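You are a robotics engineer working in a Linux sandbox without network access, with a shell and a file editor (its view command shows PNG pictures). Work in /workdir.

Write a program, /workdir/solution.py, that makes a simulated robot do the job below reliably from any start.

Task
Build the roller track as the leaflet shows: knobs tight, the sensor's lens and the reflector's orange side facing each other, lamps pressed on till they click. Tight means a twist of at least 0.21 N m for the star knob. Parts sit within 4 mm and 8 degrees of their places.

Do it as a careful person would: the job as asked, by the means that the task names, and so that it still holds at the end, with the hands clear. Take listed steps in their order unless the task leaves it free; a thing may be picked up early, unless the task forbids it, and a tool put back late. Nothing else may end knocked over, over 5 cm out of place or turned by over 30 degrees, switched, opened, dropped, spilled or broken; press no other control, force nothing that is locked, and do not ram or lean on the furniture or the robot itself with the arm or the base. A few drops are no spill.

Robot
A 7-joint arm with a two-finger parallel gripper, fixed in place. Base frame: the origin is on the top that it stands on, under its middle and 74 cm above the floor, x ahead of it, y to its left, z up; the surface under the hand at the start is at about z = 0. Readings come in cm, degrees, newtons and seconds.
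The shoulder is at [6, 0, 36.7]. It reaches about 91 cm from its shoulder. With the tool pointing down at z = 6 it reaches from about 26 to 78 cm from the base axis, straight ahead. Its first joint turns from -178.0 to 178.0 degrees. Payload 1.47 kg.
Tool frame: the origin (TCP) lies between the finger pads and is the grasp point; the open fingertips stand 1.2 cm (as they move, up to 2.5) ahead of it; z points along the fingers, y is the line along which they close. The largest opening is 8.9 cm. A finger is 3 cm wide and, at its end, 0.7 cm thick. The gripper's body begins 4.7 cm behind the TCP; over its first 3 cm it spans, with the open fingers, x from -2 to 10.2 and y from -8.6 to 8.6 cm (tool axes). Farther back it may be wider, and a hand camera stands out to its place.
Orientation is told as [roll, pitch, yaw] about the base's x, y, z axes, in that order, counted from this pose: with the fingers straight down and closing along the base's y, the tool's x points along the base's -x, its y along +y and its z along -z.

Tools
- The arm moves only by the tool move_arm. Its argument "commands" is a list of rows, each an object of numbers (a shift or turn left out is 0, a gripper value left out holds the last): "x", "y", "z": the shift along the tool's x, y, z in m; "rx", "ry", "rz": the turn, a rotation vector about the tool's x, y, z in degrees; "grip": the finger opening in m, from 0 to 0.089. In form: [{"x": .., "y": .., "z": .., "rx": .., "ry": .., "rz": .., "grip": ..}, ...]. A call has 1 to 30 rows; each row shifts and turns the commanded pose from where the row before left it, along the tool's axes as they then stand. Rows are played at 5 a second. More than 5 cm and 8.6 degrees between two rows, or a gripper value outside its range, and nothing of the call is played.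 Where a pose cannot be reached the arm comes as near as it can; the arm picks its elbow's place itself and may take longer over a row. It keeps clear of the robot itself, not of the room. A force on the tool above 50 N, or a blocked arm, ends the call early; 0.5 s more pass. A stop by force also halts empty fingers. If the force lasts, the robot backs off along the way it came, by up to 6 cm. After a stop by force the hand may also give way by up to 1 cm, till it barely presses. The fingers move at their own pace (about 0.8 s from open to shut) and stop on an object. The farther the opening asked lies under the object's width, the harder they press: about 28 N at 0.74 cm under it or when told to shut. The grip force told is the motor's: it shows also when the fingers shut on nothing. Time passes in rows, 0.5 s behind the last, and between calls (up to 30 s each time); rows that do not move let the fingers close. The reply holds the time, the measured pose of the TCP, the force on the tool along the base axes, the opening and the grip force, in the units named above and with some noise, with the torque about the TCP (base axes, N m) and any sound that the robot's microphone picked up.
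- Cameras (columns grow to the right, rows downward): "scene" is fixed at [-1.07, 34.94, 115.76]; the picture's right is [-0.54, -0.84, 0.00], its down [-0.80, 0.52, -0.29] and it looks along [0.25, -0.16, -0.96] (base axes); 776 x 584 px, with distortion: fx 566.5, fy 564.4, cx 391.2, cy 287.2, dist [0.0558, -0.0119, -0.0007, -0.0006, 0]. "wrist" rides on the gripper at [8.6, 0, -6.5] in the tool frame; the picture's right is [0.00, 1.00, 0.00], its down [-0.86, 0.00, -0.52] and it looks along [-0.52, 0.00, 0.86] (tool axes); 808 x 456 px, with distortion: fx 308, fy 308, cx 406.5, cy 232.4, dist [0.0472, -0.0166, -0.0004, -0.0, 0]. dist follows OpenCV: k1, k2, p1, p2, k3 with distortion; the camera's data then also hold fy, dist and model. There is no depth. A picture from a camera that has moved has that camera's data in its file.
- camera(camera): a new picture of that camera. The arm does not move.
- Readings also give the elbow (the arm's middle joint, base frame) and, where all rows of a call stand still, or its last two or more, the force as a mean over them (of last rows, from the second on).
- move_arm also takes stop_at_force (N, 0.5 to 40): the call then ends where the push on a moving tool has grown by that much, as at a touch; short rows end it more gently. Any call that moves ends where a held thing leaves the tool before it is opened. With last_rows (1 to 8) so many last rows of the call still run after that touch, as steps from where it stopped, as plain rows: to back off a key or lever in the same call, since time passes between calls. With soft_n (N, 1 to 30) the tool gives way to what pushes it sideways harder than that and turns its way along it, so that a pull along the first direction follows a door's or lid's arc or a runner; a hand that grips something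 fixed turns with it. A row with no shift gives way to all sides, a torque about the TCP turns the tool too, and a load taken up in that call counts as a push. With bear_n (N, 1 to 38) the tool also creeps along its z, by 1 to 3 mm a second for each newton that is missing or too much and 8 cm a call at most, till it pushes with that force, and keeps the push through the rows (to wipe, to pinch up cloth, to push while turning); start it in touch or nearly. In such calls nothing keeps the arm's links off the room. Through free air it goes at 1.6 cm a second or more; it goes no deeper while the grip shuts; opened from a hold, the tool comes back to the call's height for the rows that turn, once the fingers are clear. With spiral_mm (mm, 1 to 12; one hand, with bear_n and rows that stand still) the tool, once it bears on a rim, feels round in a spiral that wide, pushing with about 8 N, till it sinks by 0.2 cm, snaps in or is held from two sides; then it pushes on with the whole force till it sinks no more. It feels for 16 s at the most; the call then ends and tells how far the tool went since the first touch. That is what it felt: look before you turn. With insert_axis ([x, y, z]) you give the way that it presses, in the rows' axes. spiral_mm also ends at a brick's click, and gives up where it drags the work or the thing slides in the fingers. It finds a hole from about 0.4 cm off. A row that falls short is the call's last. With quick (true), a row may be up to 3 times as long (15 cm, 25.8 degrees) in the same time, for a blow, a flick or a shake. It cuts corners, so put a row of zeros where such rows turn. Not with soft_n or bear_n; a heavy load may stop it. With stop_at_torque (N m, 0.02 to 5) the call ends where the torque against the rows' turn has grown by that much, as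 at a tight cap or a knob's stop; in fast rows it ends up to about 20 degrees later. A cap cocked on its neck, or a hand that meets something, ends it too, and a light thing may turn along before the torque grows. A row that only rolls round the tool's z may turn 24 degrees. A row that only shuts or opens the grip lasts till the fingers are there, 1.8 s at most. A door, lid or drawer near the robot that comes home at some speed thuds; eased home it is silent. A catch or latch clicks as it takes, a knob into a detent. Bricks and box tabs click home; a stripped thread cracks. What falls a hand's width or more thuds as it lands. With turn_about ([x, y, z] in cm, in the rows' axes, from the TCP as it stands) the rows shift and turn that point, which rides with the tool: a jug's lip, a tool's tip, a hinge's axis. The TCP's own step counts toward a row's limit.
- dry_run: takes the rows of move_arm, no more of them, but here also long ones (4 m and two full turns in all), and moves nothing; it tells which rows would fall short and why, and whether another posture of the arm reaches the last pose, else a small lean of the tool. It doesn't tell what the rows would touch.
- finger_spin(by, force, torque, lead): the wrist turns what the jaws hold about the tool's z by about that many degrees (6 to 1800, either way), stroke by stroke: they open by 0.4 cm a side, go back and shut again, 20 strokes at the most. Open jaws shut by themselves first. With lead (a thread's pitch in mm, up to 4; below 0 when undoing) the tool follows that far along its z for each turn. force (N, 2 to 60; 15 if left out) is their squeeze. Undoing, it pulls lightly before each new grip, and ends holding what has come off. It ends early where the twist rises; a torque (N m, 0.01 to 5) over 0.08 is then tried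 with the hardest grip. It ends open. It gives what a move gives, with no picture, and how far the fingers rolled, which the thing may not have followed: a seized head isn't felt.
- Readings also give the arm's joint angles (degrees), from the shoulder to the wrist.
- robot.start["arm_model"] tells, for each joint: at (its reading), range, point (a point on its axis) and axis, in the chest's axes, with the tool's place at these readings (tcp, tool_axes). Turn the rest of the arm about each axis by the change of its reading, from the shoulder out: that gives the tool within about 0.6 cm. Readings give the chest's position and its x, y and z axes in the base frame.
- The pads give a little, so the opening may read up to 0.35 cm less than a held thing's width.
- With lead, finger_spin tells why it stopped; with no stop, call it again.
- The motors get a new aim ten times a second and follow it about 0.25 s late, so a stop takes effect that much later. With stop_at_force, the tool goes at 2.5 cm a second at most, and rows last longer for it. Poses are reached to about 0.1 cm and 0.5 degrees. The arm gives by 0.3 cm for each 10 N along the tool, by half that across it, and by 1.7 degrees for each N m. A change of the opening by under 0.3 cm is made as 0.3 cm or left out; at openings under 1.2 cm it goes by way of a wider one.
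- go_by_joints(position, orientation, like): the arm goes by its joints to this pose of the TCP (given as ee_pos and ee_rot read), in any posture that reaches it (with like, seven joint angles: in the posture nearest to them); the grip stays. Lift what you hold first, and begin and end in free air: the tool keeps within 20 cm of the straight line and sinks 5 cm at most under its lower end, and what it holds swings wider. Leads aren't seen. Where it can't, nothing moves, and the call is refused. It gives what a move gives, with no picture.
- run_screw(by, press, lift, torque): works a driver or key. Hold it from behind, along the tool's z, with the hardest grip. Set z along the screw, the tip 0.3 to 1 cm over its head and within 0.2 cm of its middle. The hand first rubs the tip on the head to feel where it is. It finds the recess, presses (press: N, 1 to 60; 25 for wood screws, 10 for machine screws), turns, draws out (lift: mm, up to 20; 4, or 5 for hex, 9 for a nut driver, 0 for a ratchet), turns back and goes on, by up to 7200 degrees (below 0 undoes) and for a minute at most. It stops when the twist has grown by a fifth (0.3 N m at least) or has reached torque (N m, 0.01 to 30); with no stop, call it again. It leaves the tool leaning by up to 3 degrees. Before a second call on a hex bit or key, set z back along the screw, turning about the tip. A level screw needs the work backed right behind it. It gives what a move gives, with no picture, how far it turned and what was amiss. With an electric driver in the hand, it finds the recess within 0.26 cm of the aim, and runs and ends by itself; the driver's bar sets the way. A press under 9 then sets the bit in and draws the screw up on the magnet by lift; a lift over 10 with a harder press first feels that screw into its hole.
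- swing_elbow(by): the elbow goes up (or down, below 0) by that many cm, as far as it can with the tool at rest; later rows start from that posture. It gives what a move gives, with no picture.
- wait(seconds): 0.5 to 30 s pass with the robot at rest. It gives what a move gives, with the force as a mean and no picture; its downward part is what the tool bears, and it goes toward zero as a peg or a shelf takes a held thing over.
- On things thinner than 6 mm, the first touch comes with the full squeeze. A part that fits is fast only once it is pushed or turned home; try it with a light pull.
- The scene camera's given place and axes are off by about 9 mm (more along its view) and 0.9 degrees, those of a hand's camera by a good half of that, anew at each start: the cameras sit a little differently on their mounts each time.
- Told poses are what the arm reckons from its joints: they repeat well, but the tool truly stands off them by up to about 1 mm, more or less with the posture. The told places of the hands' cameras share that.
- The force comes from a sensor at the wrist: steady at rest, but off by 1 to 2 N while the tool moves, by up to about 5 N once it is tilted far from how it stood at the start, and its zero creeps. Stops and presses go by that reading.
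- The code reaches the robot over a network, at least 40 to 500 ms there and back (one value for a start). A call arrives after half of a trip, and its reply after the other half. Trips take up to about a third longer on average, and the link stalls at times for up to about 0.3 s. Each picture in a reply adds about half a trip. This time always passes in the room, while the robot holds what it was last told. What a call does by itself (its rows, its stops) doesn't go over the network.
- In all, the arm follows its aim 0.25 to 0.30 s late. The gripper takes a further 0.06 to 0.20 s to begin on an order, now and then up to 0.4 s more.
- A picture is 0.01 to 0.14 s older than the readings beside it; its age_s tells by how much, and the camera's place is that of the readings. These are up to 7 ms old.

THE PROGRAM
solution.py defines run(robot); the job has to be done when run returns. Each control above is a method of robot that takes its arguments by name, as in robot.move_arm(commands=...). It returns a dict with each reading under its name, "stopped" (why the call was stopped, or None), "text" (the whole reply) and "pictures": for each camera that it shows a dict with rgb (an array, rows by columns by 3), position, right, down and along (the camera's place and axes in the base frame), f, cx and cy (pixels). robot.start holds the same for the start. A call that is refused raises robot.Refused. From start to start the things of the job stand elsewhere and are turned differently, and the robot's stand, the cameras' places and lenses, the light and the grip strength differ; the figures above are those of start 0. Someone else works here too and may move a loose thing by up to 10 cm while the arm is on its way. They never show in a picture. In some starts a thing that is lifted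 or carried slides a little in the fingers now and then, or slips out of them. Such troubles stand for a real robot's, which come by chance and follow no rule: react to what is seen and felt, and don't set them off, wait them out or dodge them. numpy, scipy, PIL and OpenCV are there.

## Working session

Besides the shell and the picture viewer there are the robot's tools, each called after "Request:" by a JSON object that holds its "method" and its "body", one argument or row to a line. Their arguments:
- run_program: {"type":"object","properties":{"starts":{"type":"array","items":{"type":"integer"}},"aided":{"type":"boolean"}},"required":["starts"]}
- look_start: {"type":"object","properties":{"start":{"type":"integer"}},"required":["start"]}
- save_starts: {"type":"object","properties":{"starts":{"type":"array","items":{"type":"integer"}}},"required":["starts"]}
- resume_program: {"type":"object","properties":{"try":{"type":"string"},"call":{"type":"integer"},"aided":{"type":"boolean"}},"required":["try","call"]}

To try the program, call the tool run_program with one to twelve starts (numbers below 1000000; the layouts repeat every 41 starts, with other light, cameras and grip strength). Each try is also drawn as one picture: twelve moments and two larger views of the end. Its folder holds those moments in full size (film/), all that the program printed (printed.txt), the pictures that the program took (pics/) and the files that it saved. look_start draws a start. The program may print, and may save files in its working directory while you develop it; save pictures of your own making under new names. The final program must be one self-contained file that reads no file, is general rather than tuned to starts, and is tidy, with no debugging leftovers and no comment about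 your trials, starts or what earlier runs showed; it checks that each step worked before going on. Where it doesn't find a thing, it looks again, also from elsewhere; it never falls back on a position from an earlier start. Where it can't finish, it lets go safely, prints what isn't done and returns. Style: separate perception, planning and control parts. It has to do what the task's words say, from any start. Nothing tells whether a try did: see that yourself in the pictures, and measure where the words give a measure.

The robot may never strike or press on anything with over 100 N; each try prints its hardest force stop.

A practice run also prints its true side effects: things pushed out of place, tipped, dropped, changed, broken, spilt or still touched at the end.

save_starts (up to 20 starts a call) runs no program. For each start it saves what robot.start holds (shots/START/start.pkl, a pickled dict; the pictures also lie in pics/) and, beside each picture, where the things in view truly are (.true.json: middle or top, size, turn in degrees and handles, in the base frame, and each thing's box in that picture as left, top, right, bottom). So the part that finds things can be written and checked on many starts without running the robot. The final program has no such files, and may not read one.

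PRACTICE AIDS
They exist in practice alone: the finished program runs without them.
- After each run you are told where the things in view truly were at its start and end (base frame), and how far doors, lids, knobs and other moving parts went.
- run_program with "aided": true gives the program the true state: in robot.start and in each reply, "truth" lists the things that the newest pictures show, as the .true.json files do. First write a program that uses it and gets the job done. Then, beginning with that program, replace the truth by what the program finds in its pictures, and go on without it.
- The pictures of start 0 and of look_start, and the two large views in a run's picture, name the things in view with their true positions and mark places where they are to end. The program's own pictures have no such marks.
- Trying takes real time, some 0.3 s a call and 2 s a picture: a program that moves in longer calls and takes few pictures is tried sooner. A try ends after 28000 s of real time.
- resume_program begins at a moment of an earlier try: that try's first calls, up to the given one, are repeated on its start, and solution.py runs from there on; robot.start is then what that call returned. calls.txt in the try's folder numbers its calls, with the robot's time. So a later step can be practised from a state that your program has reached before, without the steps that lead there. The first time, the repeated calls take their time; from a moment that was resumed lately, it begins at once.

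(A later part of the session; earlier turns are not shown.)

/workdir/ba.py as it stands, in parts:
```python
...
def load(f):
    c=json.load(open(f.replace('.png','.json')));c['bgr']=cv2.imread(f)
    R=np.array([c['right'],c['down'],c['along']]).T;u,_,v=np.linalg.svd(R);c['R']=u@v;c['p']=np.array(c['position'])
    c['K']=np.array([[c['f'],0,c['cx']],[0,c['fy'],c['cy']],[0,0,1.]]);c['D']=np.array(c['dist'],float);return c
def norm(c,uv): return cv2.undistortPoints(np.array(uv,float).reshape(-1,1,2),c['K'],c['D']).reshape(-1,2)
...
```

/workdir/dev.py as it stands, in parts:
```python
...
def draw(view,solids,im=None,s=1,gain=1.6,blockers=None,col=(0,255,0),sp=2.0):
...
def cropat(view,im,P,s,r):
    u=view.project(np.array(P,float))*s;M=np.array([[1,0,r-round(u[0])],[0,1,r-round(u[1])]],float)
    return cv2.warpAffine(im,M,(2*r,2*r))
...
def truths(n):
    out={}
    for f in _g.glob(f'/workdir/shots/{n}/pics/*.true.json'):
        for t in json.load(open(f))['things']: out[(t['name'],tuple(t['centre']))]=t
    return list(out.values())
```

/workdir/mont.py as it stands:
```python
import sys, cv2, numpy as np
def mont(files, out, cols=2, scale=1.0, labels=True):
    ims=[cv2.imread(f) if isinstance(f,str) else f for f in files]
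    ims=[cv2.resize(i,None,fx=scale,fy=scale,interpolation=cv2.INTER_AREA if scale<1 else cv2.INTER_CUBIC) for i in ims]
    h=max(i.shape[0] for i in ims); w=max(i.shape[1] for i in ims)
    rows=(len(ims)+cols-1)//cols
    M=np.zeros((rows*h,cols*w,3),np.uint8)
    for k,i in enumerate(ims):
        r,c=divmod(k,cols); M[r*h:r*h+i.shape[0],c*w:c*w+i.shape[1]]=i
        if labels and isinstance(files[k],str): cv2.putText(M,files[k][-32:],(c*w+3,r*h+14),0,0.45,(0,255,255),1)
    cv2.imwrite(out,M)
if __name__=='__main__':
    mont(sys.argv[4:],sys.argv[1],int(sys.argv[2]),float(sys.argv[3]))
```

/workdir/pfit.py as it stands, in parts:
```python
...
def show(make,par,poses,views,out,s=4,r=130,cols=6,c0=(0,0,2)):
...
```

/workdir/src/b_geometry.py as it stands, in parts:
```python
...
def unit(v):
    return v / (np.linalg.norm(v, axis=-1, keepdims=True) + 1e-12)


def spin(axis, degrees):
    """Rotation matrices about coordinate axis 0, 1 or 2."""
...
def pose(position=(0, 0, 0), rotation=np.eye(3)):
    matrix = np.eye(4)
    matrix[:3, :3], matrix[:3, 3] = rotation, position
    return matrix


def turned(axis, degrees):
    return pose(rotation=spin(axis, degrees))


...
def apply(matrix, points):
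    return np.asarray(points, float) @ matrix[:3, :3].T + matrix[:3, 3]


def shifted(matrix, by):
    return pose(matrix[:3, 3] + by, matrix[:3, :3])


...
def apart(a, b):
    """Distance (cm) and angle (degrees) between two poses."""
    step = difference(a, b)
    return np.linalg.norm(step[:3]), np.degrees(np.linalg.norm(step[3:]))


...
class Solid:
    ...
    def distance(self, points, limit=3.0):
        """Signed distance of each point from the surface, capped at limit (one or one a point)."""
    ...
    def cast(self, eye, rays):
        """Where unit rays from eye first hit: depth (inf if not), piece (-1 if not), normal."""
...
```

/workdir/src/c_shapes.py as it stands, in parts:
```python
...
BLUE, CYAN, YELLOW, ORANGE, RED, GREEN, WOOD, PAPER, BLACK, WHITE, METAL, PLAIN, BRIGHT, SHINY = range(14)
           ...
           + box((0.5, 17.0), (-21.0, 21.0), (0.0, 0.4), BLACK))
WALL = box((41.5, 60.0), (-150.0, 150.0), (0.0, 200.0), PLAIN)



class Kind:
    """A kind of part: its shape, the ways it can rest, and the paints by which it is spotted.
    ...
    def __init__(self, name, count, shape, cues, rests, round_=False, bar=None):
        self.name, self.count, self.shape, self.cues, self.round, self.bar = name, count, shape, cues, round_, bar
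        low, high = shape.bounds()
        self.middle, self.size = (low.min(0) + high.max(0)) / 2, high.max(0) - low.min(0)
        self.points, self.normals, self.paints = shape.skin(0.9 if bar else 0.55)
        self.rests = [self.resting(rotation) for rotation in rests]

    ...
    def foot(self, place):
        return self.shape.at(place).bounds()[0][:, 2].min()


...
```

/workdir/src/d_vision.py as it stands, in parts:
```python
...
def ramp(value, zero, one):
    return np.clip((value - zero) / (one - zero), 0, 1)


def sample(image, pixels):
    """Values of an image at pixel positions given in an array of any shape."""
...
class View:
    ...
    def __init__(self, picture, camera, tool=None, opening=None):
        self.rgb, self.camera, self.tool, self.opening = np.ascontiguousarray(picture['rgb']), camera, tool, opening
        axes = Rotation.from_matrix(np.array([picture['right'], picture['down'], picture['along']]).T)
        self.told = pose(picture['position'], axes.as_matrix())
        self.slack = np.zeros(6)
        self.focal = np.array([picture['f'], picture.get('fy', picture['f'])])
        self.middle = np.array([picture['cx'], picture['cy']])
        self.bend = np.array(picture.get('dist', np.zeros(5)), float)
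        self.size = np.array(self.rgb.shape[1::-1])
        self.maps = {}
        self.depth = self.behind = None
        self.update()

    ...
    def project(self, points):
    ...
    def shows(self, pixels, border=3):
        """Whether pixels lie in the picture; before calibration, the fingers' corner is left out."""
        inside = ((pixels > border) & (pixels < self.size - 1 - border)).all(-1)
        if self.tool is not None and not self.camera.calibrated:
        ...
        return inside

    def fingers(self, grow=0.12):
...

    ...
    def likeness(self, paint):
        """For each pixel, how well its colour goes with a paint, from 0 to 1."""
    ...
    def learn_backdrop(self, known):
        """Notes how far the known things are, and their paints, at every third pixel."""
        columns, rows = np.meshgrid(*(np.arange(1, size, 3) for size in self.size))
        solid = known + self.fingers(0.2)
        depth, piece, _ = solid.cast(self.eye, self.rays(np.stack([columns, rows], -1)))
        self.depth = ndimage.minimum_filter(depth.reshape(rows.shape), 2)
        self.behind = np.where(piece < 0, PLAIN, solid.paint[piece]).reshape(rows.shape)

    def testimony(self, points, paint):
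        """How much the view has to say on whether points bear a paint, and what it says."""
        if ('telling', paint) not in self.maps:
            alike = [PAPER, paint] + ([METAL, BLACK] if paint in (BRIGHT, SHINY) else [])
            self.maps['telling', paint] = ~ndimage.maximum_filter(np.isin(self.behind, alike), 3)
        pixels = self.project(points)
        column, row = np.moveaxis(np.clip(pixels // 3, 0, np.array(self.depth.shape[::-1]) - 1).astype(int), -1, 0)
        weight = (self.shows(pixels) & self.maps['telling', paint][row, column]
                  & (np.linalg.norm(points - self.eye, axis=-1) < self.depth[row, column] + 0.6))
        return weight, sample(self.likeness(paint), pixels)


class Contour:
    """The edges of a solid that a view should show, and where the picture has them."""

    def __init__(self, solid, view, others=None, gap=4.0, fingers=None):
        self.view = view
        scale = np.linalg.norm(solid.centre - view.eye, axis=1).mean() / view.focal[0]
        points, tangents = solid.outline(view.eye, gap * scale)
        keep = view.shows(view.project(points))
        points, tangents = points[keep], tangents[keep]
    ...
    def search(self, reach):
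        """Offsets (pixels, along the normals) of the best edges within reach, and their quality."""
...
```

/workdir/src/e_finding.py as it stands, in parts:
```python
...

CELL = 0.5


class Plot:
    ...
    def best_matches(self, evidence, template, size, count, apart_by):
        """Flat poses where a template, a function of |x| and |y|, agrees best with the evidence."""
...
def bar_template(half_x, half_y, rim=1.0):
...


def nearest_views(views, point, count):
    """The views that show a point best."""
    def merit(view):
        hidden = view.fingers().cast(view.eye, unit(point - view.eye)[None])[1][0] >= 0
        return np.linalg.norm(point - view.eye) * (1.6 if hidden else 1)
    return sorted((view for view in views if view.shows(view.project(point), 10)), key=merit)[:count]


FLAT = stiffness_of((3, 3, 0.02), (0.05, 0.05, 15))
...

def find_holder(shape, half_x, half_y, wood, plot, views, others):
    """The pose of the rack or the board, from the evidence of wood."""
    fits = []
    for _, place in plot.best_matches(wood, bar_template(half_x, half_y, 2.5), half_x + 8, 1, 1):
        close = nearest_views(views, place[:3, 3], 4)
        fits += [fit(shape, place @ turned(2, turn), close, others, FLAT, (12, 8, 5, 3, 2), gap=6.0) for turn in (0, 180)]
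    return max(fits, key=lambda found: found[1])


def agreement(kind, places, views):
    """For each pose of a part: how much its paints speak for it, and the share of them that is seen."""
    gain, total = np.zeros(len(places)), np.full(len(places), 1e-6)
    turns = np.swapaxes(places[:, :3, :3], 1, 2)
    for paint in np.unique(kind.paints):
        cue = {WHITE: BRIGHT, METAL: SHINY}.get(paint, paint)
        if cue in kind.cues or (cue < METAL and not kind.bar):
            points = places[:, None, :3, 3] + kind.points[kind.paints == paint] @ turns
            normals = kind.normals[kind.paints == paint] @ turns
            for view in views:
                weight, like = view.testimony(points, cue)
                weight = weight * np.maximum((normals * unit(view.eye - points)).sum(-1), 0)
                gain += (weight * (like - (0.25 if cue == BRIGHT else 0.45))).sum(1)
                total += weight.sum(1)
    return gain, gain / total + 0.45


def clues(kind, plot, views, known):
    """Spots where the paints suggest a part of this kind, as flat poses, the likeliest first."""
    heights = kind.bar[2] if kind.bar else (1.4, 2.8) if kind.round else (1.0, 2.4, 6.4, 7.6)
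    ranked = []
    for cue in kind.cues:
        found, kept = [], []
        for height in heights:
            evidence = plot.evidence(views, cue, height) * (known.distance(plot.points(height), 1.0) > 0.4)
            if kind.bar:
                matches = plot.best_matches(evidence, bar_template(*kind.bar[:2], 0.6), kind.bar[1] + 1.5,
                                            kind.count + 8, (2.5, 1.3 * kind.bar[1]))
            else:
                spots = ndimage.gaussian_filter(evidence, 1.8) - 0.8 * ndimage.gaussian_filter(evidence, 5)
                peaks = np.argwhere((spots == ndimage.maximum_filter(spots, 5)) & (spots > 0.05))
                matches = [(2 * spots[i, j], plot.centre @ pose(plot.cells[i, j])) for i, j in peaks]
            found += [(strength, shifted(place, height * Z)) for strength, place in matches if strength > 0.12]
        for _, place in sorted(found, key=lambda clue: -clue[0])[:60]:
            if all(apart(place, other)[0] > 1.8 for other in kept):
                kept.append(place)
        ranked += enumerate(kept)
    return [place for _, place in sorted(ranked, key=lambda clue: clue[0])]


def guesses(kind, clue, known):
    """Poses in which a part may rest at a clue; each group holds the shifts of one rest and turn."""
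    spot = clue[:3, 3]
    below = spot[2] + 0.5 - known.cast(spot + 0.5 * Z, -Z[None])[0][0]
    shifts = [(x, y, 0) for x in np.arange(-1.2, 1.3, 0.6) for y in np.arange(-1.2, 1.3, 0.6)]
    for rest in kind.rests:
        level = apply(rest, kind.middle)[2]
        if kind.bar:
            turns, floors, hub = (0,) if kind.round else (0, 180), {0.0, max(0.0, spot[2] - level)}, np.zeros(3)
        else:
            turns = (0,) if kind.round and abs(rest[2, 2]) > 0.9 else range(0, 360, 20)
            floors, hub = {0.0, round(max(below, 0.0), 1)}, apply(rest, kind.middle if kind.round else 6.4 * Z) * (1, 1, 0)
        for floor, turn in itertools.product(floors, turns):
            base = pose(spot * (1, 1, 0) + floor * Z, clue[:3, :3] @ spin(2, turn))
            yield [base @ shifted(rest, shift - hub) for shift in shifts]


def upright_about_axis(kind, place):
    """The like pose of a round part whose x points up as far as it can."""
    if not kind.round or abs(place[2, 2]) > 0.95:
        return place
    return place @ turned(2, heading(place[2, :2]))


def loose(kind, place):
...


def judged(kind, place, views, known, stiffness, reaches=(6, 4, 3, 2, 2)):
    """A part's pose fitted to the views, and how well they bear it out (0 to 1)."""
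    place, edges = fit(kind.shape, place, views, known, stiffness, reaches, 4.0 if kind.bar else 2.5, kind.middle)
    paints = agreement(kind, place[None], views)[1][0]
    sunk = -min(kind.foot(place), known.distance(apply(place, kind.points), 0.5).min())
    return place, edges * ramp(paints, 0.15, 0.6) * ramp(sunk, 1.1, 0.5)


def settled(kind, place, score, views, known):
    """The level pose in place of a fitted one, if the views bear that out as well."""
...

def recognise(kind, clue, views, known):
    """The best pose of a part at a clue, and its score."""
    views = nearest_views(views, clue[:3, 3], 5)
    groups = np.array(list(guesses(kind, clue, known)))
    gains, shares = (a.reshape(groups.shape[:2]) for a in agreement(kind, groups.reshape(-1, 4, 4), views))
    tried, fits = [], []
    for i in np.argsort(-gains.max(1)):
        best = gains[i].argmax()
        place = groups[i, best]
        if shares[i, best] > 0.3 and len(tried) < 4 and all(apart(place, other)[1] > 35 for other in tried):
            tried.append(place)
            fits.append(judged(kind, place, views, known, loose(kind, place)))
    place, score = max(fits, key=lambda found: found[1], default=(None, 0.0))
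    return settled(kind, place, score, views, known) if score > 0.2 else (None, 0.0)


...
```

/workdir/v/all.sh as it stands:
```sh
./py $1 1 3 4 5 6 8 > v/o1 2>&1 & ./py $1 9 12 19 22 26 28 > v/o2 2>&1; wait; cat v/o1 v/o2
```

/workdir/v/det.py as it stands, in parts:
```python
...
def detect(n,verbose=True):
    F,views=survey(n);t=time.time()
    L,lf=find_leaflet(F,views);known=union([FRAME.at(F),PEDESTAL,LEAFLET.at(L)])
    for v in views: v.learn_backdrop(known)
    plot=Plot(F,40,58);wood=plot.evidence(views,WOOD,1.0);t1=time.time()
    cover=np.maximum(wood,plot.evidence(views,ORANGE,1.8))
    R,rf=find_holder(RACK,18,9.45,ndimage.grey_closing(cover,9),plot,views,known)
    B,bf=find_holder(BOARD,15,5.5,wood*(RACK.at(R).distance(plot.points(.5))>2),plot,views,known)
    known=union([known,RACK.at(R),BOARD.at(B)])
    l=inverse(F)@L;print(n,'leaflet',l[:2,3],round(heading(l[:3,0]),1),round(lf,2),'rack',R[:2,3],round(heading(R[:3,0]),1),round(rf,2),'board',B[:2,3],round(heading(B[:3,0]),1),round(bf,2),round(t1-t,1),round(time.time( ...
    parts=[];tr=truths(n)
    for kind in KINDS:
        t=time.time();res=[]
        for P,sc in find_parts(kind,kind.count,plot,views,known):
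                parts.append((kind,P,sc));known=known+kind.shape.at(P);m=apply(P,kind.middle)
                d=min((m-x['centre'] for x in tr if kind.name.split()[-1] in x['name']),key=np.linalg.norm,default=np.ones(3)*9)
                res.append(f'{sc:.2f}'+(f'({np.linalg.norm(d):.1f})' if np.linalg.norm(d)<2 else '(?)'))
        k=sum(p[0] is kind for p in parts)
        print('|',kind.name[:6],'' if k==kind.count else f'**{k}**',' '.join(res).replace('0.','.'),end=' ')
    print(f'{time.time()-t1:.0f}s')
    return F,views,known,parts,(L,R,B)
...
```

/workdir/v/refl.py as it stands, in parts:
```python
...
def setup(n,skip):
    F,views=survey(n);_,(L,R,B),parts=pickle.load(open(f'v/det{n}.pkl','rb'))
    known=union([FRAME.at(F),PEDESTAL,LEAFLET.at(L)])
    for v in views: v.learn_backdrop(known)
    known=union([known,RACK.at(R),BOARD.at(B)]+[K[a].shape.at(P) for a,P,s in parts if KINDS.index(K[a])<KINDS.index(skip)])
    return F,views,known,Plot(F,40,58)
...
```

View /workdir/v/show.png

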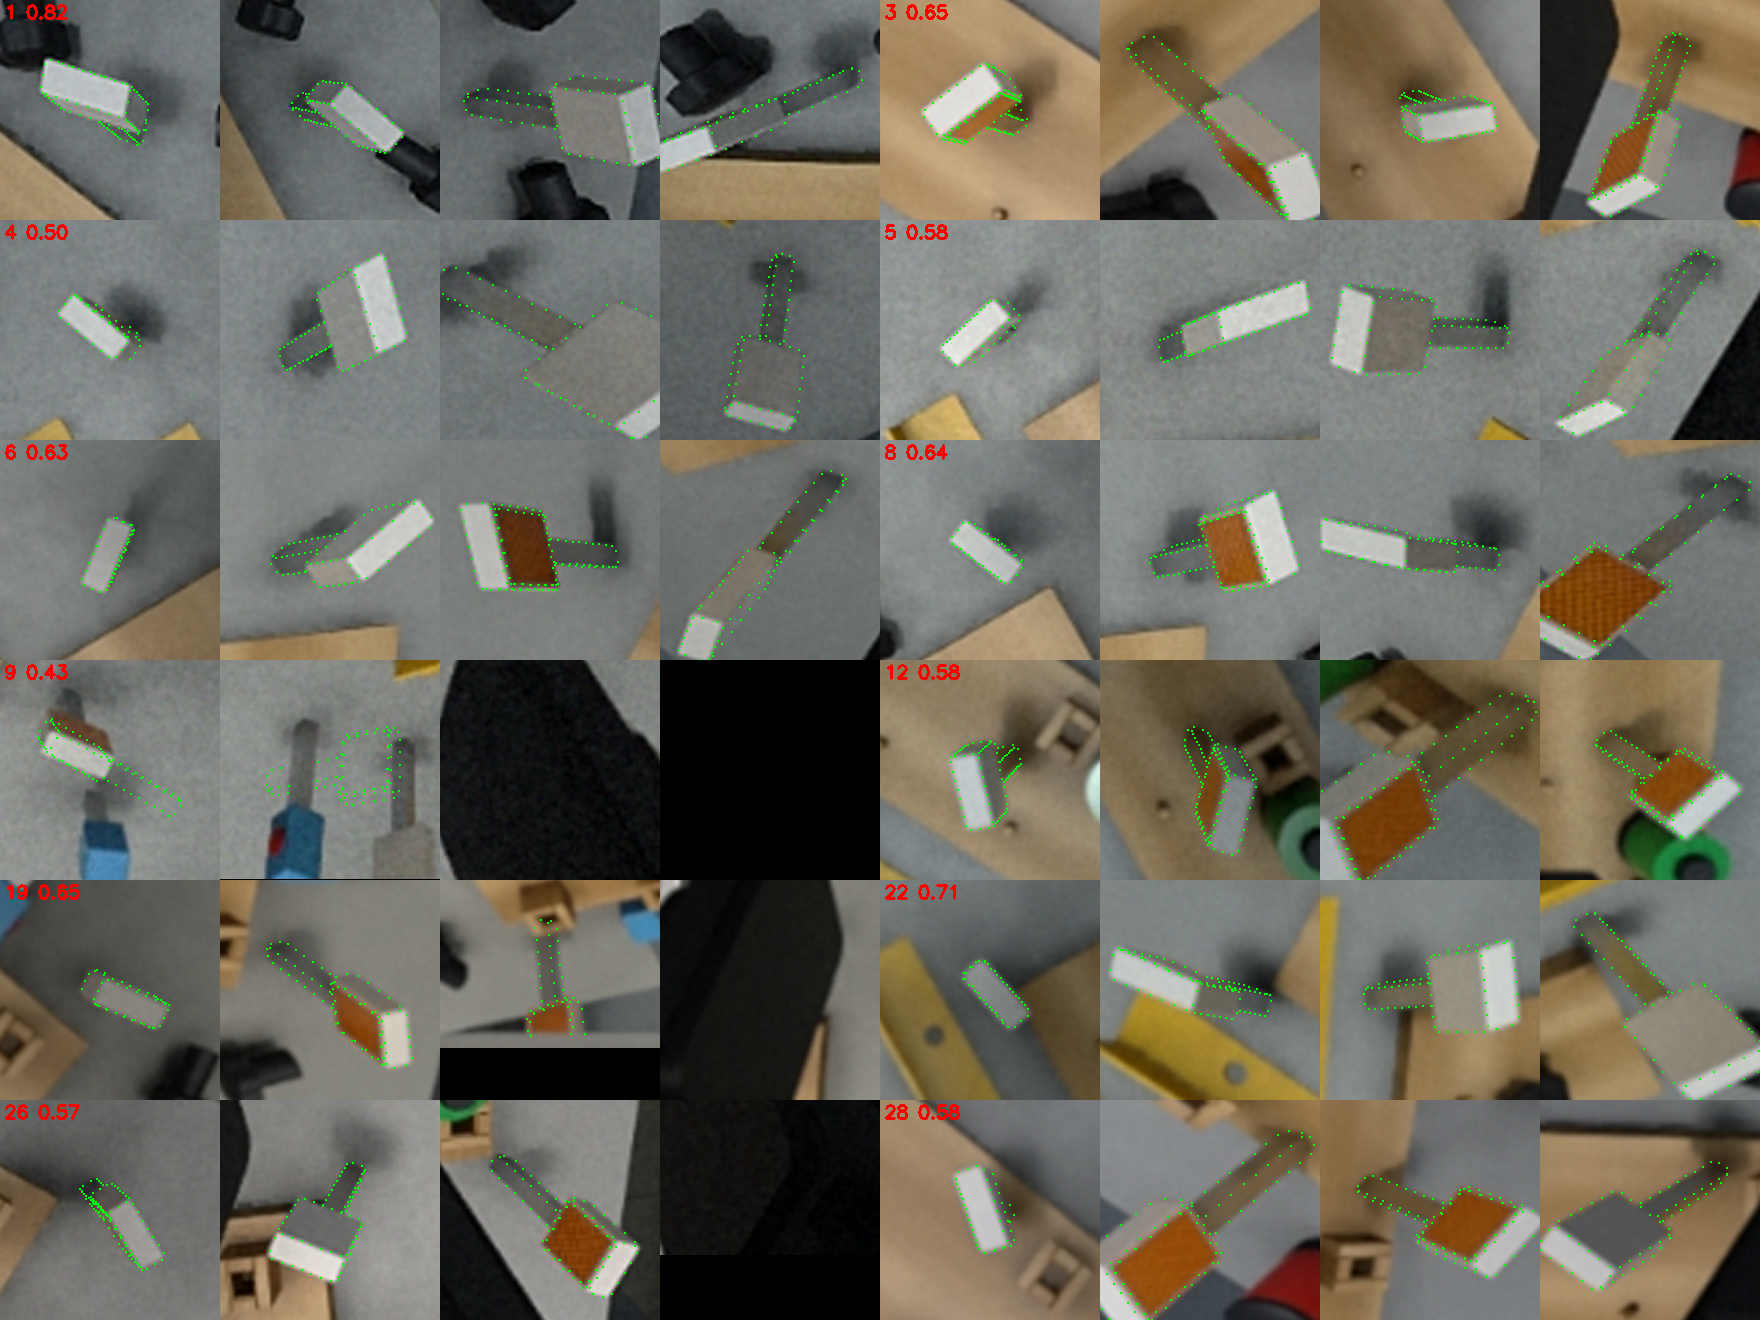

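```bash
cd /workdir && python3 - <<'EOF'
s=open('src/e_finding.py').read()
old=s[s.index("def find_holder("):s.index("def clues(")]
new='''def find_holder(shape, half_x, half_y, wood, plot, views, others):
    """The pose of the rack or the board, from the evidence of wood; what stands on its plate tells the way round."""
    place = plot.best_matches(wood, bar_template(half_x, half_y, 2.5), half_x + 8, 1, 1)[0][1]
    views = nearest_views(views, place[:3, 3], 4)
    place = max((fit(shape, place @ turned(2, turn), views, others, FLAT, (12, 8, 5, 3, 2), gap=6.0) for turn in (0, 180)),
                key=lambda found: found[1])[0]
    ways = [fit(shape, place @ turned(2, turn), views, others, FLAT, (4, 3, 2), gap=6.0)[0] for turn in (0, 180)]
    return max(ways, key=lambda way: fit(shape[1:], way, views, others, FLAT / 0.1 ** 2, (3, 2), gap=3.0)[1])


def agreement(kind, places, views):
    """For each pose of a part: how much its paints speak for it, and the share of them that is seen."""
    gain, total = np.zeros(len(places)), np.full(len(places), 1e-6)
    turns = np.swapaxes(places[:, :3, :3], 1, 2)
    for paint in np.unique(kind.paints):
        cue = {WHITE: BRIGHT, METAL: SHINY}.get(paint, paint)
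        if cue in kind.cues or (cue < METAL and not kind.bar):
            points = places[:, None, :3, 3] + kind.points[kind.paints == paint] @ turns
            normals = kind.normals[kind.paints == paint] @ turns
            for view in views:
                weight, like = view.testimony(points, cue)
                if cue == BRIGHT:
                    like = np.where(normals[..., 2] > 0.7, 0.3 + 1.2 * like, 0.6 * view.testimony(points, WHITE)[1])
                weight = weight * np.maximum((normals * unit(view.eye - points)).sum(-1), 0)
                gain += (weight * (like - 0.45)).sum(1)
                total += weight.sum(1)
    return gain, gain / total + 0.45


'''
s=s.replace(old,new)
s=s.replace('''            evidence = plot.evidence(views, cue, height) * (known.distance(plot.points(height), 1.0) > 0.4)
            if kind.bar:
                matches = plot.best_matches(evidence, bar''','''            free = known.distance(plot.points(height), 1.0)
            evidence = plot.evidence(views, cue, height) * (free > 0.4)
            if kind.bar:
                matches = plot.best_matches(evidence - (free < -0.05), bar''')
s=s.replace('''    sunk = -min(kind.foot(place), known.distance(apply(place, kind.points), 0.5).min())
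''','''    sunk = max(-kind.foot(place), (kind.depths - known.distance(apply(place, kind.core), 2.0)).max())
''')
old=s[s.index("def guesses("):s.index("def upright_about_axis(")]
new='''def guesses(kind, clue, known, slopes):
    """Poses in which a part may rest at a clue; each group holds the shifts of one rest and turn."""
    spot = clue[:3, 3]
    below = spot[2] + 0.5 - known.cast(spot + 0.5 * Z, -Z[None])[0][0]
    steps = np.arange(-1.2, 1.3, 0.6)
    shifts = [(x, y, 0) for x in steps for y in steps * (2 if kind.bar else 1)]
    for rest, slope in itertools.product(kind.rests, slopes):
        middle = apply(rest, kind.middle)
        leaning = pose(middle, spin(0, slope)) @ shifted(rest, -middle)
        leaning = shifted(leaning, -kind.foot(leaning) * Z)
        if kind.bar:
            turns, hub = (0,) if kind.round else (0, 180), np.zeros(3)
            floors = {0.0, max(0.0, spot[2] - apply(leaning, kind.middle)[2])}
        else:
            turns = (0,) if kind.round and abs(leaning[2, 2]) > 0.99 else range(0, 360, 20)
            floors, hub = {0.0, round(max(below, 0.0), 1)}, apply(leaning, kind.middle if kind.round else 6.4 * Z) * (1, 1, 0)
        for floor, turn in itertools.product(floors, turns):
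            base = pose(spot * (1, 1, 0) + floor * Z, clue[:3, :3] @ spin(2, turn))
            yield [base @ shifted(leaning, shift - hub) for shift in shifts]


'''
s=s.replace(old,new)
s=s.replace("def recognise(kind, clue, views, known):","def recognise(kind, clue, views, known, slopes=(0,)):")
s=s.replace("list(guesses(kind, clue, known))","list(guesses(kind, clue, known, slopes))")
s=s.replace("all(apart(place, other)[1] > 35 for other in tried)","all(apart(place, other)[1] > (5 if kind.bar else 35) for other in tried)")
open('src/e_finding.py','w').write(s)
s=open('src/c_shapes.py').read()
s=s.replace('''        self.rests = [''','''        core = np.r_[self.points, self.points - 0.6 * self.normals, self.points - 1.2 * self.normals]
        depths = -shape.distance(core)
        self.core, self.depths = core[depths > -0.02], depths[depths > -0.02]
        self.rests = [''')
s=s.replace("WALL = box((41.5, 60.0), (-150.0, 150.0), (0.0, 200.0), PLAIN)\n\n\n\n","WALL = box((41.5, 60.0), (-150.0, 150.0), (0.0, 200.0), PLAIN)\n\n\n")
open('src/c_shapes.py','w').write(s)
s=open('v/det.py').read()
s=s.replace("R,rf=find","R=find").replace("B,bf=find","B=find").replace(",round(rf,2)","").replace(",round(bf,2)","")
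open('v/det.py','w').write(s)
EOF
bash v/all.sh v/det.py
```

```text
1 leaflet [19.24  0.5 ] 1.3 0.74 rack [35.91 45.46] 2.9 board [ 38.07 -33.37] -2.1 1.2 1.4
| guide   .91(.1) .82(.1) | brake   .69(.1) .90(.1) | end st  .67(.4) | steel   .83(.1) .84(.1) .84(.2) .85(.2) .77(.1) .45(1.3) | green   .80(?) | sensor  .85(.0) | red la  .61(?) | reflec  .82(.1) | star k  .89(.2) .87(.1) .81(?) .80(.1) 16s
3 leaflet [18.34  1.64] 3.2 0.85 rack [32.26 41.05] 2.8 board [ 34.12 -38.46] 0.1 1.1 1.5
| guide   .82(.1) .84(.1) | brake   .65(.0) .79(.1) | end st **0**  | steel   .75(.1) .72(.0) .79(.1) .73(.1) .73(.2) .60(.4) | green   .84(?) | sensor  .85(.1) | red la  .79(?) | reflec  .67(.1) | star k  .87(.2) .84(.1) .78(.1) .86(?) 28s
4 leaflet [21.72 -0.01] -0.0 0.73 rack [51.64 12.26] -44.1 board [  1.47 -47.87] -47.1 1.1 1.4
| guide   .87(.1) .84(.1) | brake   .86(.1) .71(.1) | end st  .63(.1) | steel   .77(.1) .76(.1) .78(.1) .85(.1) .75(.1) .84(.1) | green   .43(?) | sensor  .86(.1) | red la  .88(?) | reflec  .61(.1) | star k  .93(.1) .86(.1) .72(?) .83(.1) 16s
5 leaflet [21.93  0.42] -0.3 0.78 rack [45.09 50.37] 2.3 board [ 36.07 -27.6 ] 1.3 1.1 1.3
| guide   .82(.0) .87(.1) | brake   .72(.2) .69(.2) | end st  .64(.2) | steel   .73(.2) .74(.1) .83(.1) .74(.2) .76(.1) .66(?) | green   .60(?) | sensor  .82(.0) | red la  .73(?) | reflec  .72(.2) | star k  .77(?) .83(.2) .81(.2) .78(.1) 23s
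6 leaflet [21.69  0.03] -0.0 0.78 rack [42.76 52.01] 2.2 board [ 33.47 -26.96] 0.4 1.0 1.3
| guide   .85(.0) .79(.1) | brake   .71(.2) .88(.1) | end st  .60(.2) | steel   .72(.2) .72(.2) .78(.2) .80(.1) .75(.2) .66(.4) | green   .53(?) | sensor  .89(.3) | red la  .75(?) | reflec  .79(.2) | star k  .76(?) .80(.2) .88(.2) .83(.1) 14s
8 leaflet [19.17  3.  ] 0.8 0.74 rack [35.44 56.14] -2.0 board [ 34.02 -23.49] 0.0 1.0 1.3
| guide   .81(.1) .89(.1) | brake   .68(.0) .67(.0) | end st  .65(.0) | steel   .81(.0) .78(.0) .82(.1) .84(.1) .76(.0) .76(.1) | green   .85(?) | sensor  .78(.0) | red la  .84(?) | reflec  .74(.0) | star k  .86(.2) .79(.1) .90(.1) .88(?) 15s
9 leaflet [21.73  0.04] 0.0 0.73 rack [32.83 47.72] 11.6 board [ 35.52 -34.7 ] 1.0 1.2 1.4
| guide   .80(.1) .78(.1) | brake   .67(.1) .80(.1) | end st  .65(.3) | steel  **5** .76(.2) .78(.1) .71(.1) .85(.2) .73(.1) | green   .76(?) | sensor  .76(.1) | red la  .73(?) | reflec  .43(?) | star k  .86(.1) .84(?) .85(.1) .82(.1) 36s
12 leaflet [19.59 -0.09] -3.9 0.71 rack [37.86 53.23] 3.9 board [ 34.04 -28.49] 0.0 1.2 1.4
| guide   .90(.1) .82(.1) | brake   .70(.1) .65(.0) | end st  .75(.1) | steel   .75(.1) .80(.1) .79(.0) .72(.1) .81(.2) .70(.1) | green   .40(?) | sensor  .87(.1) | red la  .88(?) | reflec  .63(.1) | star k  .79(.1) .87(.1) .85(?) .85(.1) 17s
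19 leaflet [17.15  2.34] -9.3 0.79 rack [34.93 43.53] -0.1 board [ 33.92 -32.39] -1.0 1.1 1.4
| guide   .64(1.1) .81(.1) | brake   .75(.1) .43(.2) | end st  .59(.1) | steel  **5** .68(.1) .61(.5) .70(.2) .70(.1) .73(.1) | green   .73(?) | sensor  .74(.2) | red la  .84(?) | reflec  .82(.0) | star k  .83(.1) .79(?) .69(.1) .64(.1) 30s
22 leaflet [21.28  0.96] 0.1 0.74 rack [35.34 40.49] 5.2 board [ 33.94 -38.5 ] 0.1 1.1 1.3
| guide   .78(.1) .81(.1) | brake   .68(.1) .68(.0) | end st  .50(.2) | steel   .68(.1) .78(.1) .63(.0) .75(.1) .75(.1) .78(.1) | green   .77(?) | sensor  .54(?) | red la  .57(?) | reflec  .72(.0) | star k  .69(.2) .79(.1) .83(.0) .74(.2) 25s
26 leaflet [21.73  0.04] -0.0 0.79 rack [39.66 55.21] 13.3 board [ 28.29 -30.48] 5.8 1.0 1.3
| guide   .86(.1) .83(.1) | brake   .68(.0) .80(.1) | end st  .65(.2) | steel  **5** .70(.1) .78(.0) .77(.1) .84(.1) .57(.5) | green   .57(?) | sensor  .63(.1) | red la  .80(?) | reflec  .71(?) | star k  .80(.1) .74(.0) .84(.0) .87(.1) 26s
28 leaflet [21.1   1.52] -0.3 0.67 rack [44.13 46.22] -2.4 board [ 35.92 -33.65] 1.3 1.1 1.3
| guide   .78(.1) .85(.1) | brake   .63(.2) .82(.1) | end st **0**  | steel   .78(.1) .77(.1) .67(.1) .69(.1) .67(.2) .36(1.2) | green   .84(?) | sensor  .73(.2) | red la  .77(?) | reflec  .67(.1) | star k  .75(.1) .81(?) .79(.1) .77(.2) 17s
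```

```bash
cd /workdir && cat > v/miss.py <<'EOF'
from dev import *
from v.refl import setup,K
rows=[]
for a in sys.argv[1:]:
    n,ki=map(int,a.split(':'));kind=KINDS[ki]
    F,views,known,plot=setup(n,kind);parts=[(P,s) for nm,P,s in pickle.load(open(f'v/det{n}.pkl','rb'))[2] if nm==kind.name]
    tr=[t for t in truths(n) if kind.name.split()[0].replace('guide','rail') in t['name']]
    cs=[np.array(t['centre']) for t in tr] or [apply(P,kind.middle) for P,s in parts]
    c=max(cs,key=lambda c:min([np.linalg.norm(apply(P,kind.middle)-c) for P,s in parts]+[99]))
    cl=clues(kind,plot,views,known);hit=[(i,np.round(p[:3,3]-c,1)) for i,p in enumerate(cl) if np.linalg.norm((p[:3,3]-c)[:2])<5]
    print(n,kind.name,c,[ (t['size'],t.get('yaw',t.get('turn'))) for t in tr if np.allclose(t['centre'],c)][:1],[(i,d,round(recognise(kind,cl[i],views,known)[1],2)) for i,d in hit[:3]])
    row=[]
    for v in nearest_views(views,c,5):
        s=1.3 if kind.bar else 3
        row.append(cropat(v,draw(v,[kind.shape.at(P) for P,_ in parts],s=s,blockers=known,gain=1.3,sp=4),c,s,150))
    row+=[np.zeros_like(row[0])]*(5-len(row));cv2.putText(row[0],a,(4,18),0,.6,(0,0,255),2);rows.append(np.concatenate(row,1))
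cv2.imwrite('v/show.png',np.concatenate(rows,0))
EOF
./py v/miss.py 3:2 1:3 19:3 26:3 28:3 19:0
```

```text
3 end stop [49.  41.6  4.3] [([0.4, 17.6, 7.0], 3.0)] [(16, array([ 2. ,  1. , -3.9]), 0.0), (17, array([ 0.5, -0. ,  2.7]), np.float64(0.56)), (19, array([ 0., -0., -0.]), np.float64(0.56))]
1 steel roller [19.8 44.5  2.4] [([2.5, 17.6, 2.5], 3.0)] [(2, array([-0.2,  0. ,  0. ]), np.float64(0.45)), (3, array([4.3, 0.5, 0. ]), np.float64(0.83))]
19 steel roller [10.8 27.9  1.2] [([2.5, 17.6, 2.5], -90.0)] [(8, array([-0.9, -0.4,  0. ]), 0.0)]
26 steel roller [52.6 58.3  2.4] [([2.5, 17.6, 2.5], 13.0)] [(2, array([0.4, 0.2, 0. ]), 0.0), (5, array([-3.6, -0.3,  0. ]), np.float64(0.77))]
28 steel roller [32.2 46.5  2.4] [([2.5, 17.6, 2.5], -2.0)] [(2, array([-4.1,  0.5,  0. ]), np.float64(0.77)), (5, array([-0.1,  0. ,  0. ]), np.float64(0.36))]
19 guide rail [ 35.5 -22.9   1.2] [([37.4, 3.5, 2.4], 0.0)] [(0, array([-0. ,  0.9, -0.4]), np.float64(0.64)), (2, array([ 1. ,  3.4, -0.4]), 0.0)]
```

View /workdir/v/show.png

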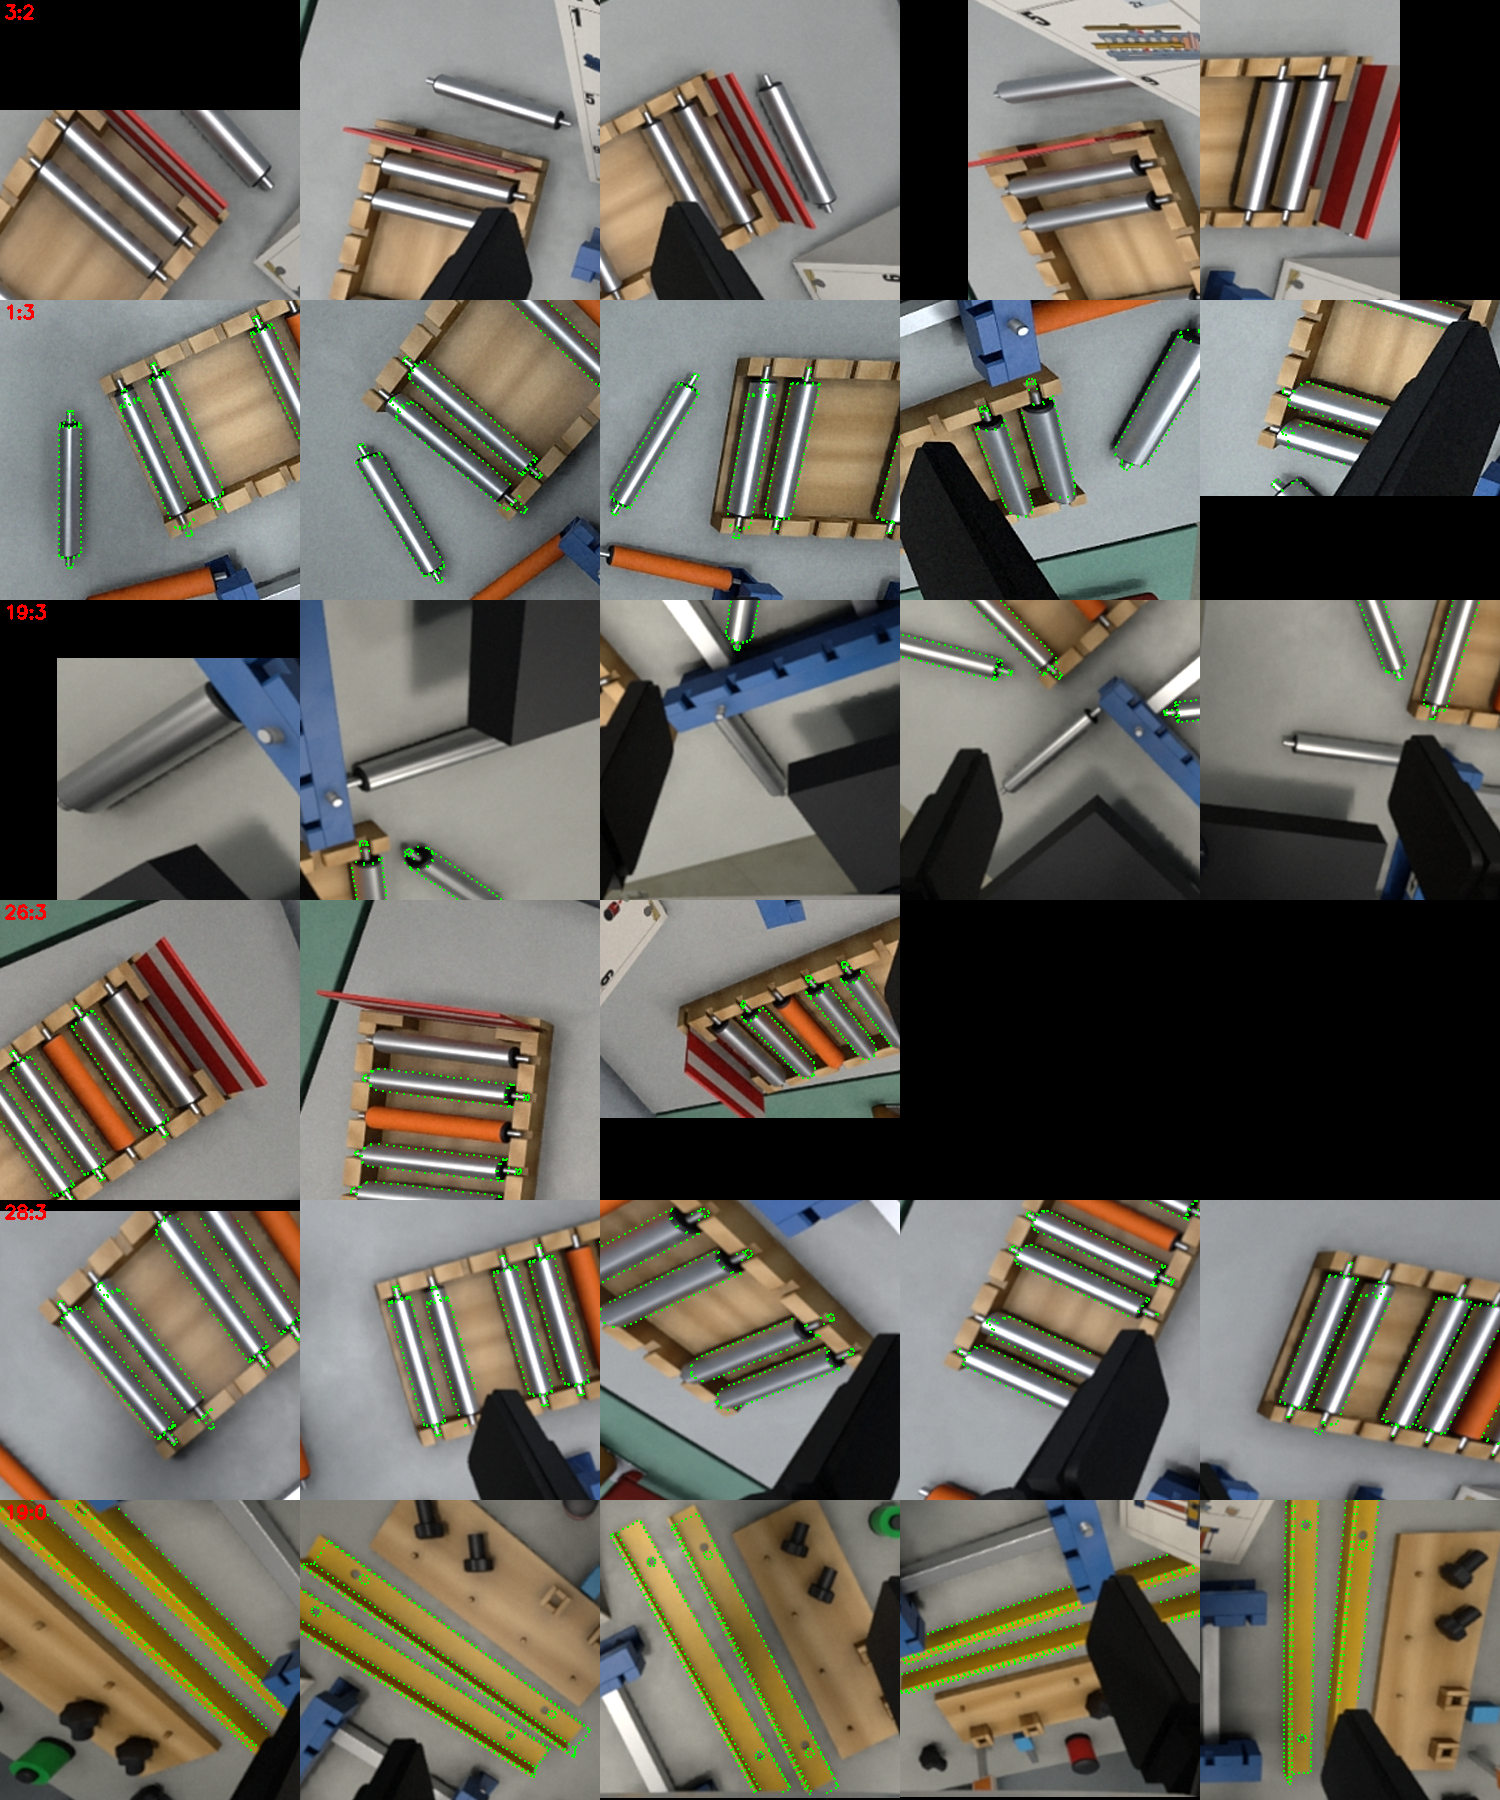

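```bash
cd /workdir && python3 - <<'EOF'
s=open('src/e_finding.py').read()
s=s.replace("for y in steps * (2 if kind.bar else 1)]","for y in ([0] if kind.bar else steps)]")
old=s[s.index("def recognise("):]
new='''def slid_to_its_ends(kind, place, views, known):
    """A long part's pose, shifted lengthwise to where its ends are seen best."""
    axis, shifts = place[:3, kind.size.argmax()], np.arange(-3.6, 3.7, 0.2)
    merit = -0.02 * np.abs(shifts)
    for view in views:
        contour = Contour(kind.shape.at(place), view, known, 2.0)
        weight = contour.border * np.abs(unit(contour.slope) @ axis) ** 2
        for i, shift in enumerate(shifts):
            contour.pixels = view.project(contour.points + shift * axis)
            offsets, quality = contour.search(2)
            merit[i] += (weight * quality * ramp(np.abs(offsets), 2.0, 0.7)).sum()
    return shifted(place, shifts[merit.argmax()] * axis)


def recognise(kind, clue, views, known, slopes=(0,)):
    """The best pose of a part at a clue, and its score."""
    views = nearest_views(views, clue[:3, 3], 5)
    groups = np.array(list(guesses(kind, clue, known, slopes)))
    gains, shares = (a.reshape(groups.shape[:2]) for a in agreement(kind, groups.reshape(-1, 4, 4), views))
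    tried, fits = [], []
    for i in np.argsort(-gains.max(1)):
        best = gains[i].argmax()
        place = groups[i, best]
        fresh = all(apart(place, other)[1] > (5 if kind.bar else 35) or abs(place[2, 3] - other[2, 3]) > 1 for other in tried)
        if shares[i, best] > 0.25 and len(tried) < 4 and fresh:
            tried.append(place)
            fits.append(judged(kind, place, views, known, loose(kind, place)))
    place, score = max(fits, key=lambda found: found[1], default=(None, 0.0))
    if kind.bar and score > 0.1:
        slid = slid_to_its_ends(kind, place, views, known)
        place, score = max((place, score), judged(kind, slid, views, known, loose(kind, slid), (3, 2, 2)),
                           key=lambda found: found[1])
    return settled(kind, place, score, views, known) if score > 0.2 else (place, score)


def confirm(kind, hint, views, known):
    """The pose of a part that is expected at a hint, and its score."""
    views = nearest_views(views, apply(hint, kind.middle), 5)
    if not views or agreement(kind, hint[None], views)[1][0] < 0.25:
        return hint, 0.0
    place, score = judged(kind, hint, views, known, loose(kind, hint), (5, 3, 2, 2))
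    return settled(kind, place, score, views, known) if score > 0.2 else (place, score)


def is_free(kind, place, known):
    return np.mean(known.distance(apply(place, kind.points), 0.5) < 0.1) < 0.25


def find_parts(kind, wanted, plot, views, known, hints=(), slopes=(0,)):
    """Up to so many poses of parts of a kind that the views show beside the known things, with their scores."""
    sure, unsure = [], []

    def attempts():
        for hint in hints:
            if is_free(kind, hint, known):
                yield confirm(kind, hint, views, known)
        for clue in clues(kind, plot, views, known)[:2 * wanted + 14]:
            if known.distance(clue[None, :3, 3])[0] > 0:
                yield recognise(kind, clue, views, known, slopes)

    for place, score in attempts():
        if score > SURE:
            sure.append((place, score))
            known = known + kind.shape.at(place)
        elif score > DOUBTFUL:
            unsure.append((place, score))
        if len(sure) == wanted:
            break
    for place, score in sorted(unsure, key=lambda found: -found[1]):
        if len(sure) < wanted and is_free(kind, place, known):
            sure.append((place, score))
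            known = known + kind.shape.at(place)
    return sure


def rack_places(kind, rack):
    """Where the rack can hold parts of a kind."""
    if kind is END_STOP:
        return [rack @ pose((RACK_STOP, 0, RACK_FLOOR + 3.5))]
    return [rack @ pose((x, 0, RACK_AXLE), LYING) for x in RACK_SLOTS if kind in (STEEL_ROLLER, BRAKE_ROLLER)]
'''
s=s.replace(old,new)
s=s.replace("CELL = 0.5\n","CELL = 0.5\nSURE, DOUBTFUL = 0.6, 0.3\n")
s=s.replace('''        hidden = view.fingers().cast(view.eye, unit(point - view.eye)[None])[1][0] >= 0
        return np.linalg.norm(point - view.eye) * (1.6 if hidden else 1)
''','''        hidden = view.depth is not None and not view.reaches(point)[0]
        return np.linalg.norm(point - view.eye) * (2.0 if hidden else 1)
''')
open('src/e_finding.py','w').write(s)
s=open('src/d_vision.py').read()
old=s[s.index("    def testimony("):s.index("class Contour:")]
new='''    def reaches(self, points):
        """Whether points are in the picture and in front of the backdrop; their pixels and backdrop cells."""
        pixels = self.project(points)
        column, row = np.moveaxis(np.clip(pixels // 3, 0, np.array(self.depth.shape[::-1]) - 1).astype(int), -1, 0)
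        ahead = np.linalg.norm(points - self.eye, axis=-1) < self.depth[row, column] + 0.6
        return self.shows(pixels) & ahead, pixels, (row, column)

    def testimony(self, points, paint):
        """How much the view has to say on whether points bear a paint, and what it says."""
        if paint not in self.telling:
            alike = [PAPER, paint] + ([METAL, BLACK] if paint in (BRIGHT, SHINY) else [])
            self.telling[paint] = ~ndimage.maximum_filter(np.isin(self.behind, alike), 3)
        seen, pixels, cells = self.reaches(points)
        return seen & self.telling[paint][cells], sample(self.likeness(paint), pixels)


'''
s=s.replace(old,new)
s=s.replace("        self.maps = {}\n","        self.maps, self.telling = {}, {}\n")
s=s.replace("solid.paint[piece]).reshape(rows.shape)\n","solid.paint[piece]).reshape(rows.shape)\n        self.telling = {}\n")
open('src/d_vision.py','w').write(s)
s=open('v/det.py').read()
s=s.replace("plot,views,known):\n                parts","plot,views,known,rack_places(kind,R)):\n                parts")
open('v/det.py','w').write(s)
EOF
bash v/all.sh v/det.py | grep -v leaflet
```

```text
| guide   .91(.1) .82(.1) | brake   .69(.1) .90(.1) | end st  .72(.4) | steel   .88(.1) .83(.1) .79(.1) .84(.2) .84(.1) .85(.2) | green   .80(?) | sensor  .85(.0) | red la  .63(?) | reflec  .82(.1) | star k  .89(.2) .87(.1) .81(?) .77(.1) 16s
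| guide   .82(.1) .83(.1) | brake   .65(.0) .79(.1) | end st  .56(.2) | steel   .79(.0) .72(.0) .73(.1) .79(.1) .76(.1) .79(.2) | green   .84(?) | sensor  .85(.1) | red la  .79(?) | reflec  .67(.1) | star k  .87(.2) .84(.1) .78(.1) .86(?) 25s
| guide   .87(.1) .84(.1) | brake   .71(.1) .86(.1) | end st  .63(.1) | steel   .78(.1) .77(.1) .76(.1) .75(.1) .85(.1) .83(.1) | green   .43(?) | sensor  .86(.1) | red la  .88(?) | reflec  .61(.1) | star k  .93(.1) .87(.1) .72(?) .83(.1) 13s
| guide   .82(.0) .87(.1) | brake   .72(.2) .70(.2) | end st  .64(.2) | steel   .74(.1) .74(.2) .73(.2) .70(.2) .83(.1) .76(.1) | green   .60(?) | sensor  .82(.0) | red la  .73(?) | reflec  .72(.2) | star k  .77(?) .83(.2) .82(.2) .78(.1) 21s
| guide   .85(.0) .79(.1) | brake   .73(.2) .88(.1) | end st  .60(.2) | steel   .80(.1) .74(.2) .72(.2) .71(.2) .78(.2) .66(.4) | green   .53(?) | sensor  .89(.3) | red la  .75(?) | reflec  .79(.2) | star k  .76(?) .79(.2) .88(.2) .83(.1) 12s
| guide   .81(.1) .89(.1) | brake   .69(.0) .67(.0) | end st  .65(.0) | steel   .78(.0) .81(.0) .76(.1) .77(.0) .82(.1) .84(.1) | green   .85(?) | sensor  .78(.0) | red la  .84(?) | reflec  .74(.0) | star k  .86(.2) .79(.1) .90(.1) .88(?) 12s
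| guide   .80(.1) .78(.1) | brake   .69(.1) .80(.1) | end st  .67(.2) | steel   .76(.2) .73(.1) .70(.1) .73(.1) .84(.2) .78(.1) | green   .76(?) | sensor  .76(.1) | red la  .73(?) | reflec  .43(?) | star k  .86(.1) .84(?) .85(.1) .82(.1) 31s
| guide   .90(.1) .82(.1) | brake   .69(.1) .65(.0) | end st  .75(.1) | steel   .79(.0) .70(.1) .72(.1) .75(.1) .80(.1) .80(.2) | green   .40(?) | sensor  .87(.1) | red la  .88(?) | reflec  .63(.1) | star k  .79(.1) .87(.1) .85(?) .85(.1) 14s
| guide   .76(.1) .81(.1) | brake   .75(.1) .44(.2) | end st  .59(.1) | steel   .83(.1) .70(.2) .68(.1) .70(.1) .73(.1) .85(.1) | green   .73(?) | sensor  .74(.2) | red la  .87(?) | reflec  .82(.0) | star k  .83(.1) .79(?) .69(.1) .64(.1) 30s
| guide   .78(.1) .81(.1) | brake   .68(.1) .68(.0) | end st  .50(.2) | steel   .68(.1) .78(.1) .75(.1) .63(.0) .76(.1) .78(.1) | green   .77(?) | sensor  .54(?) | red la  .57(?) | reflec  .72(.0) | star k  .69(.2) .79(.1) .83(.0) .74(.2) 25s
| guide   .86(.1) .79(.1) | brake   .68(.0) .80(.1) | end st  .65(.2) | steel   .77(.0) .70(.1) .77(.1) .77(.1) .77(.1) .84(.1) | green   .57(?) | sensor  .63(.1) | red la  .80(?) | reflec  .71(?) | star k  .80(.1) .73(.0) .84(.0) .85(.2) 22s
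| guide   .78(.1) .85(.1) | brake   .62(.2) .82(.1) | end st  .49(.2) | steel   .76(.1) .68(.1) .78(.1) .68(.2) .69(.1) .68(.1) | green   .84(?) | sensor  .73(.2) | red la  .77(?) | reflec  .67(.1) | star k  .75(.1) .81(?) .79(.1) .80(.2) 15s
```

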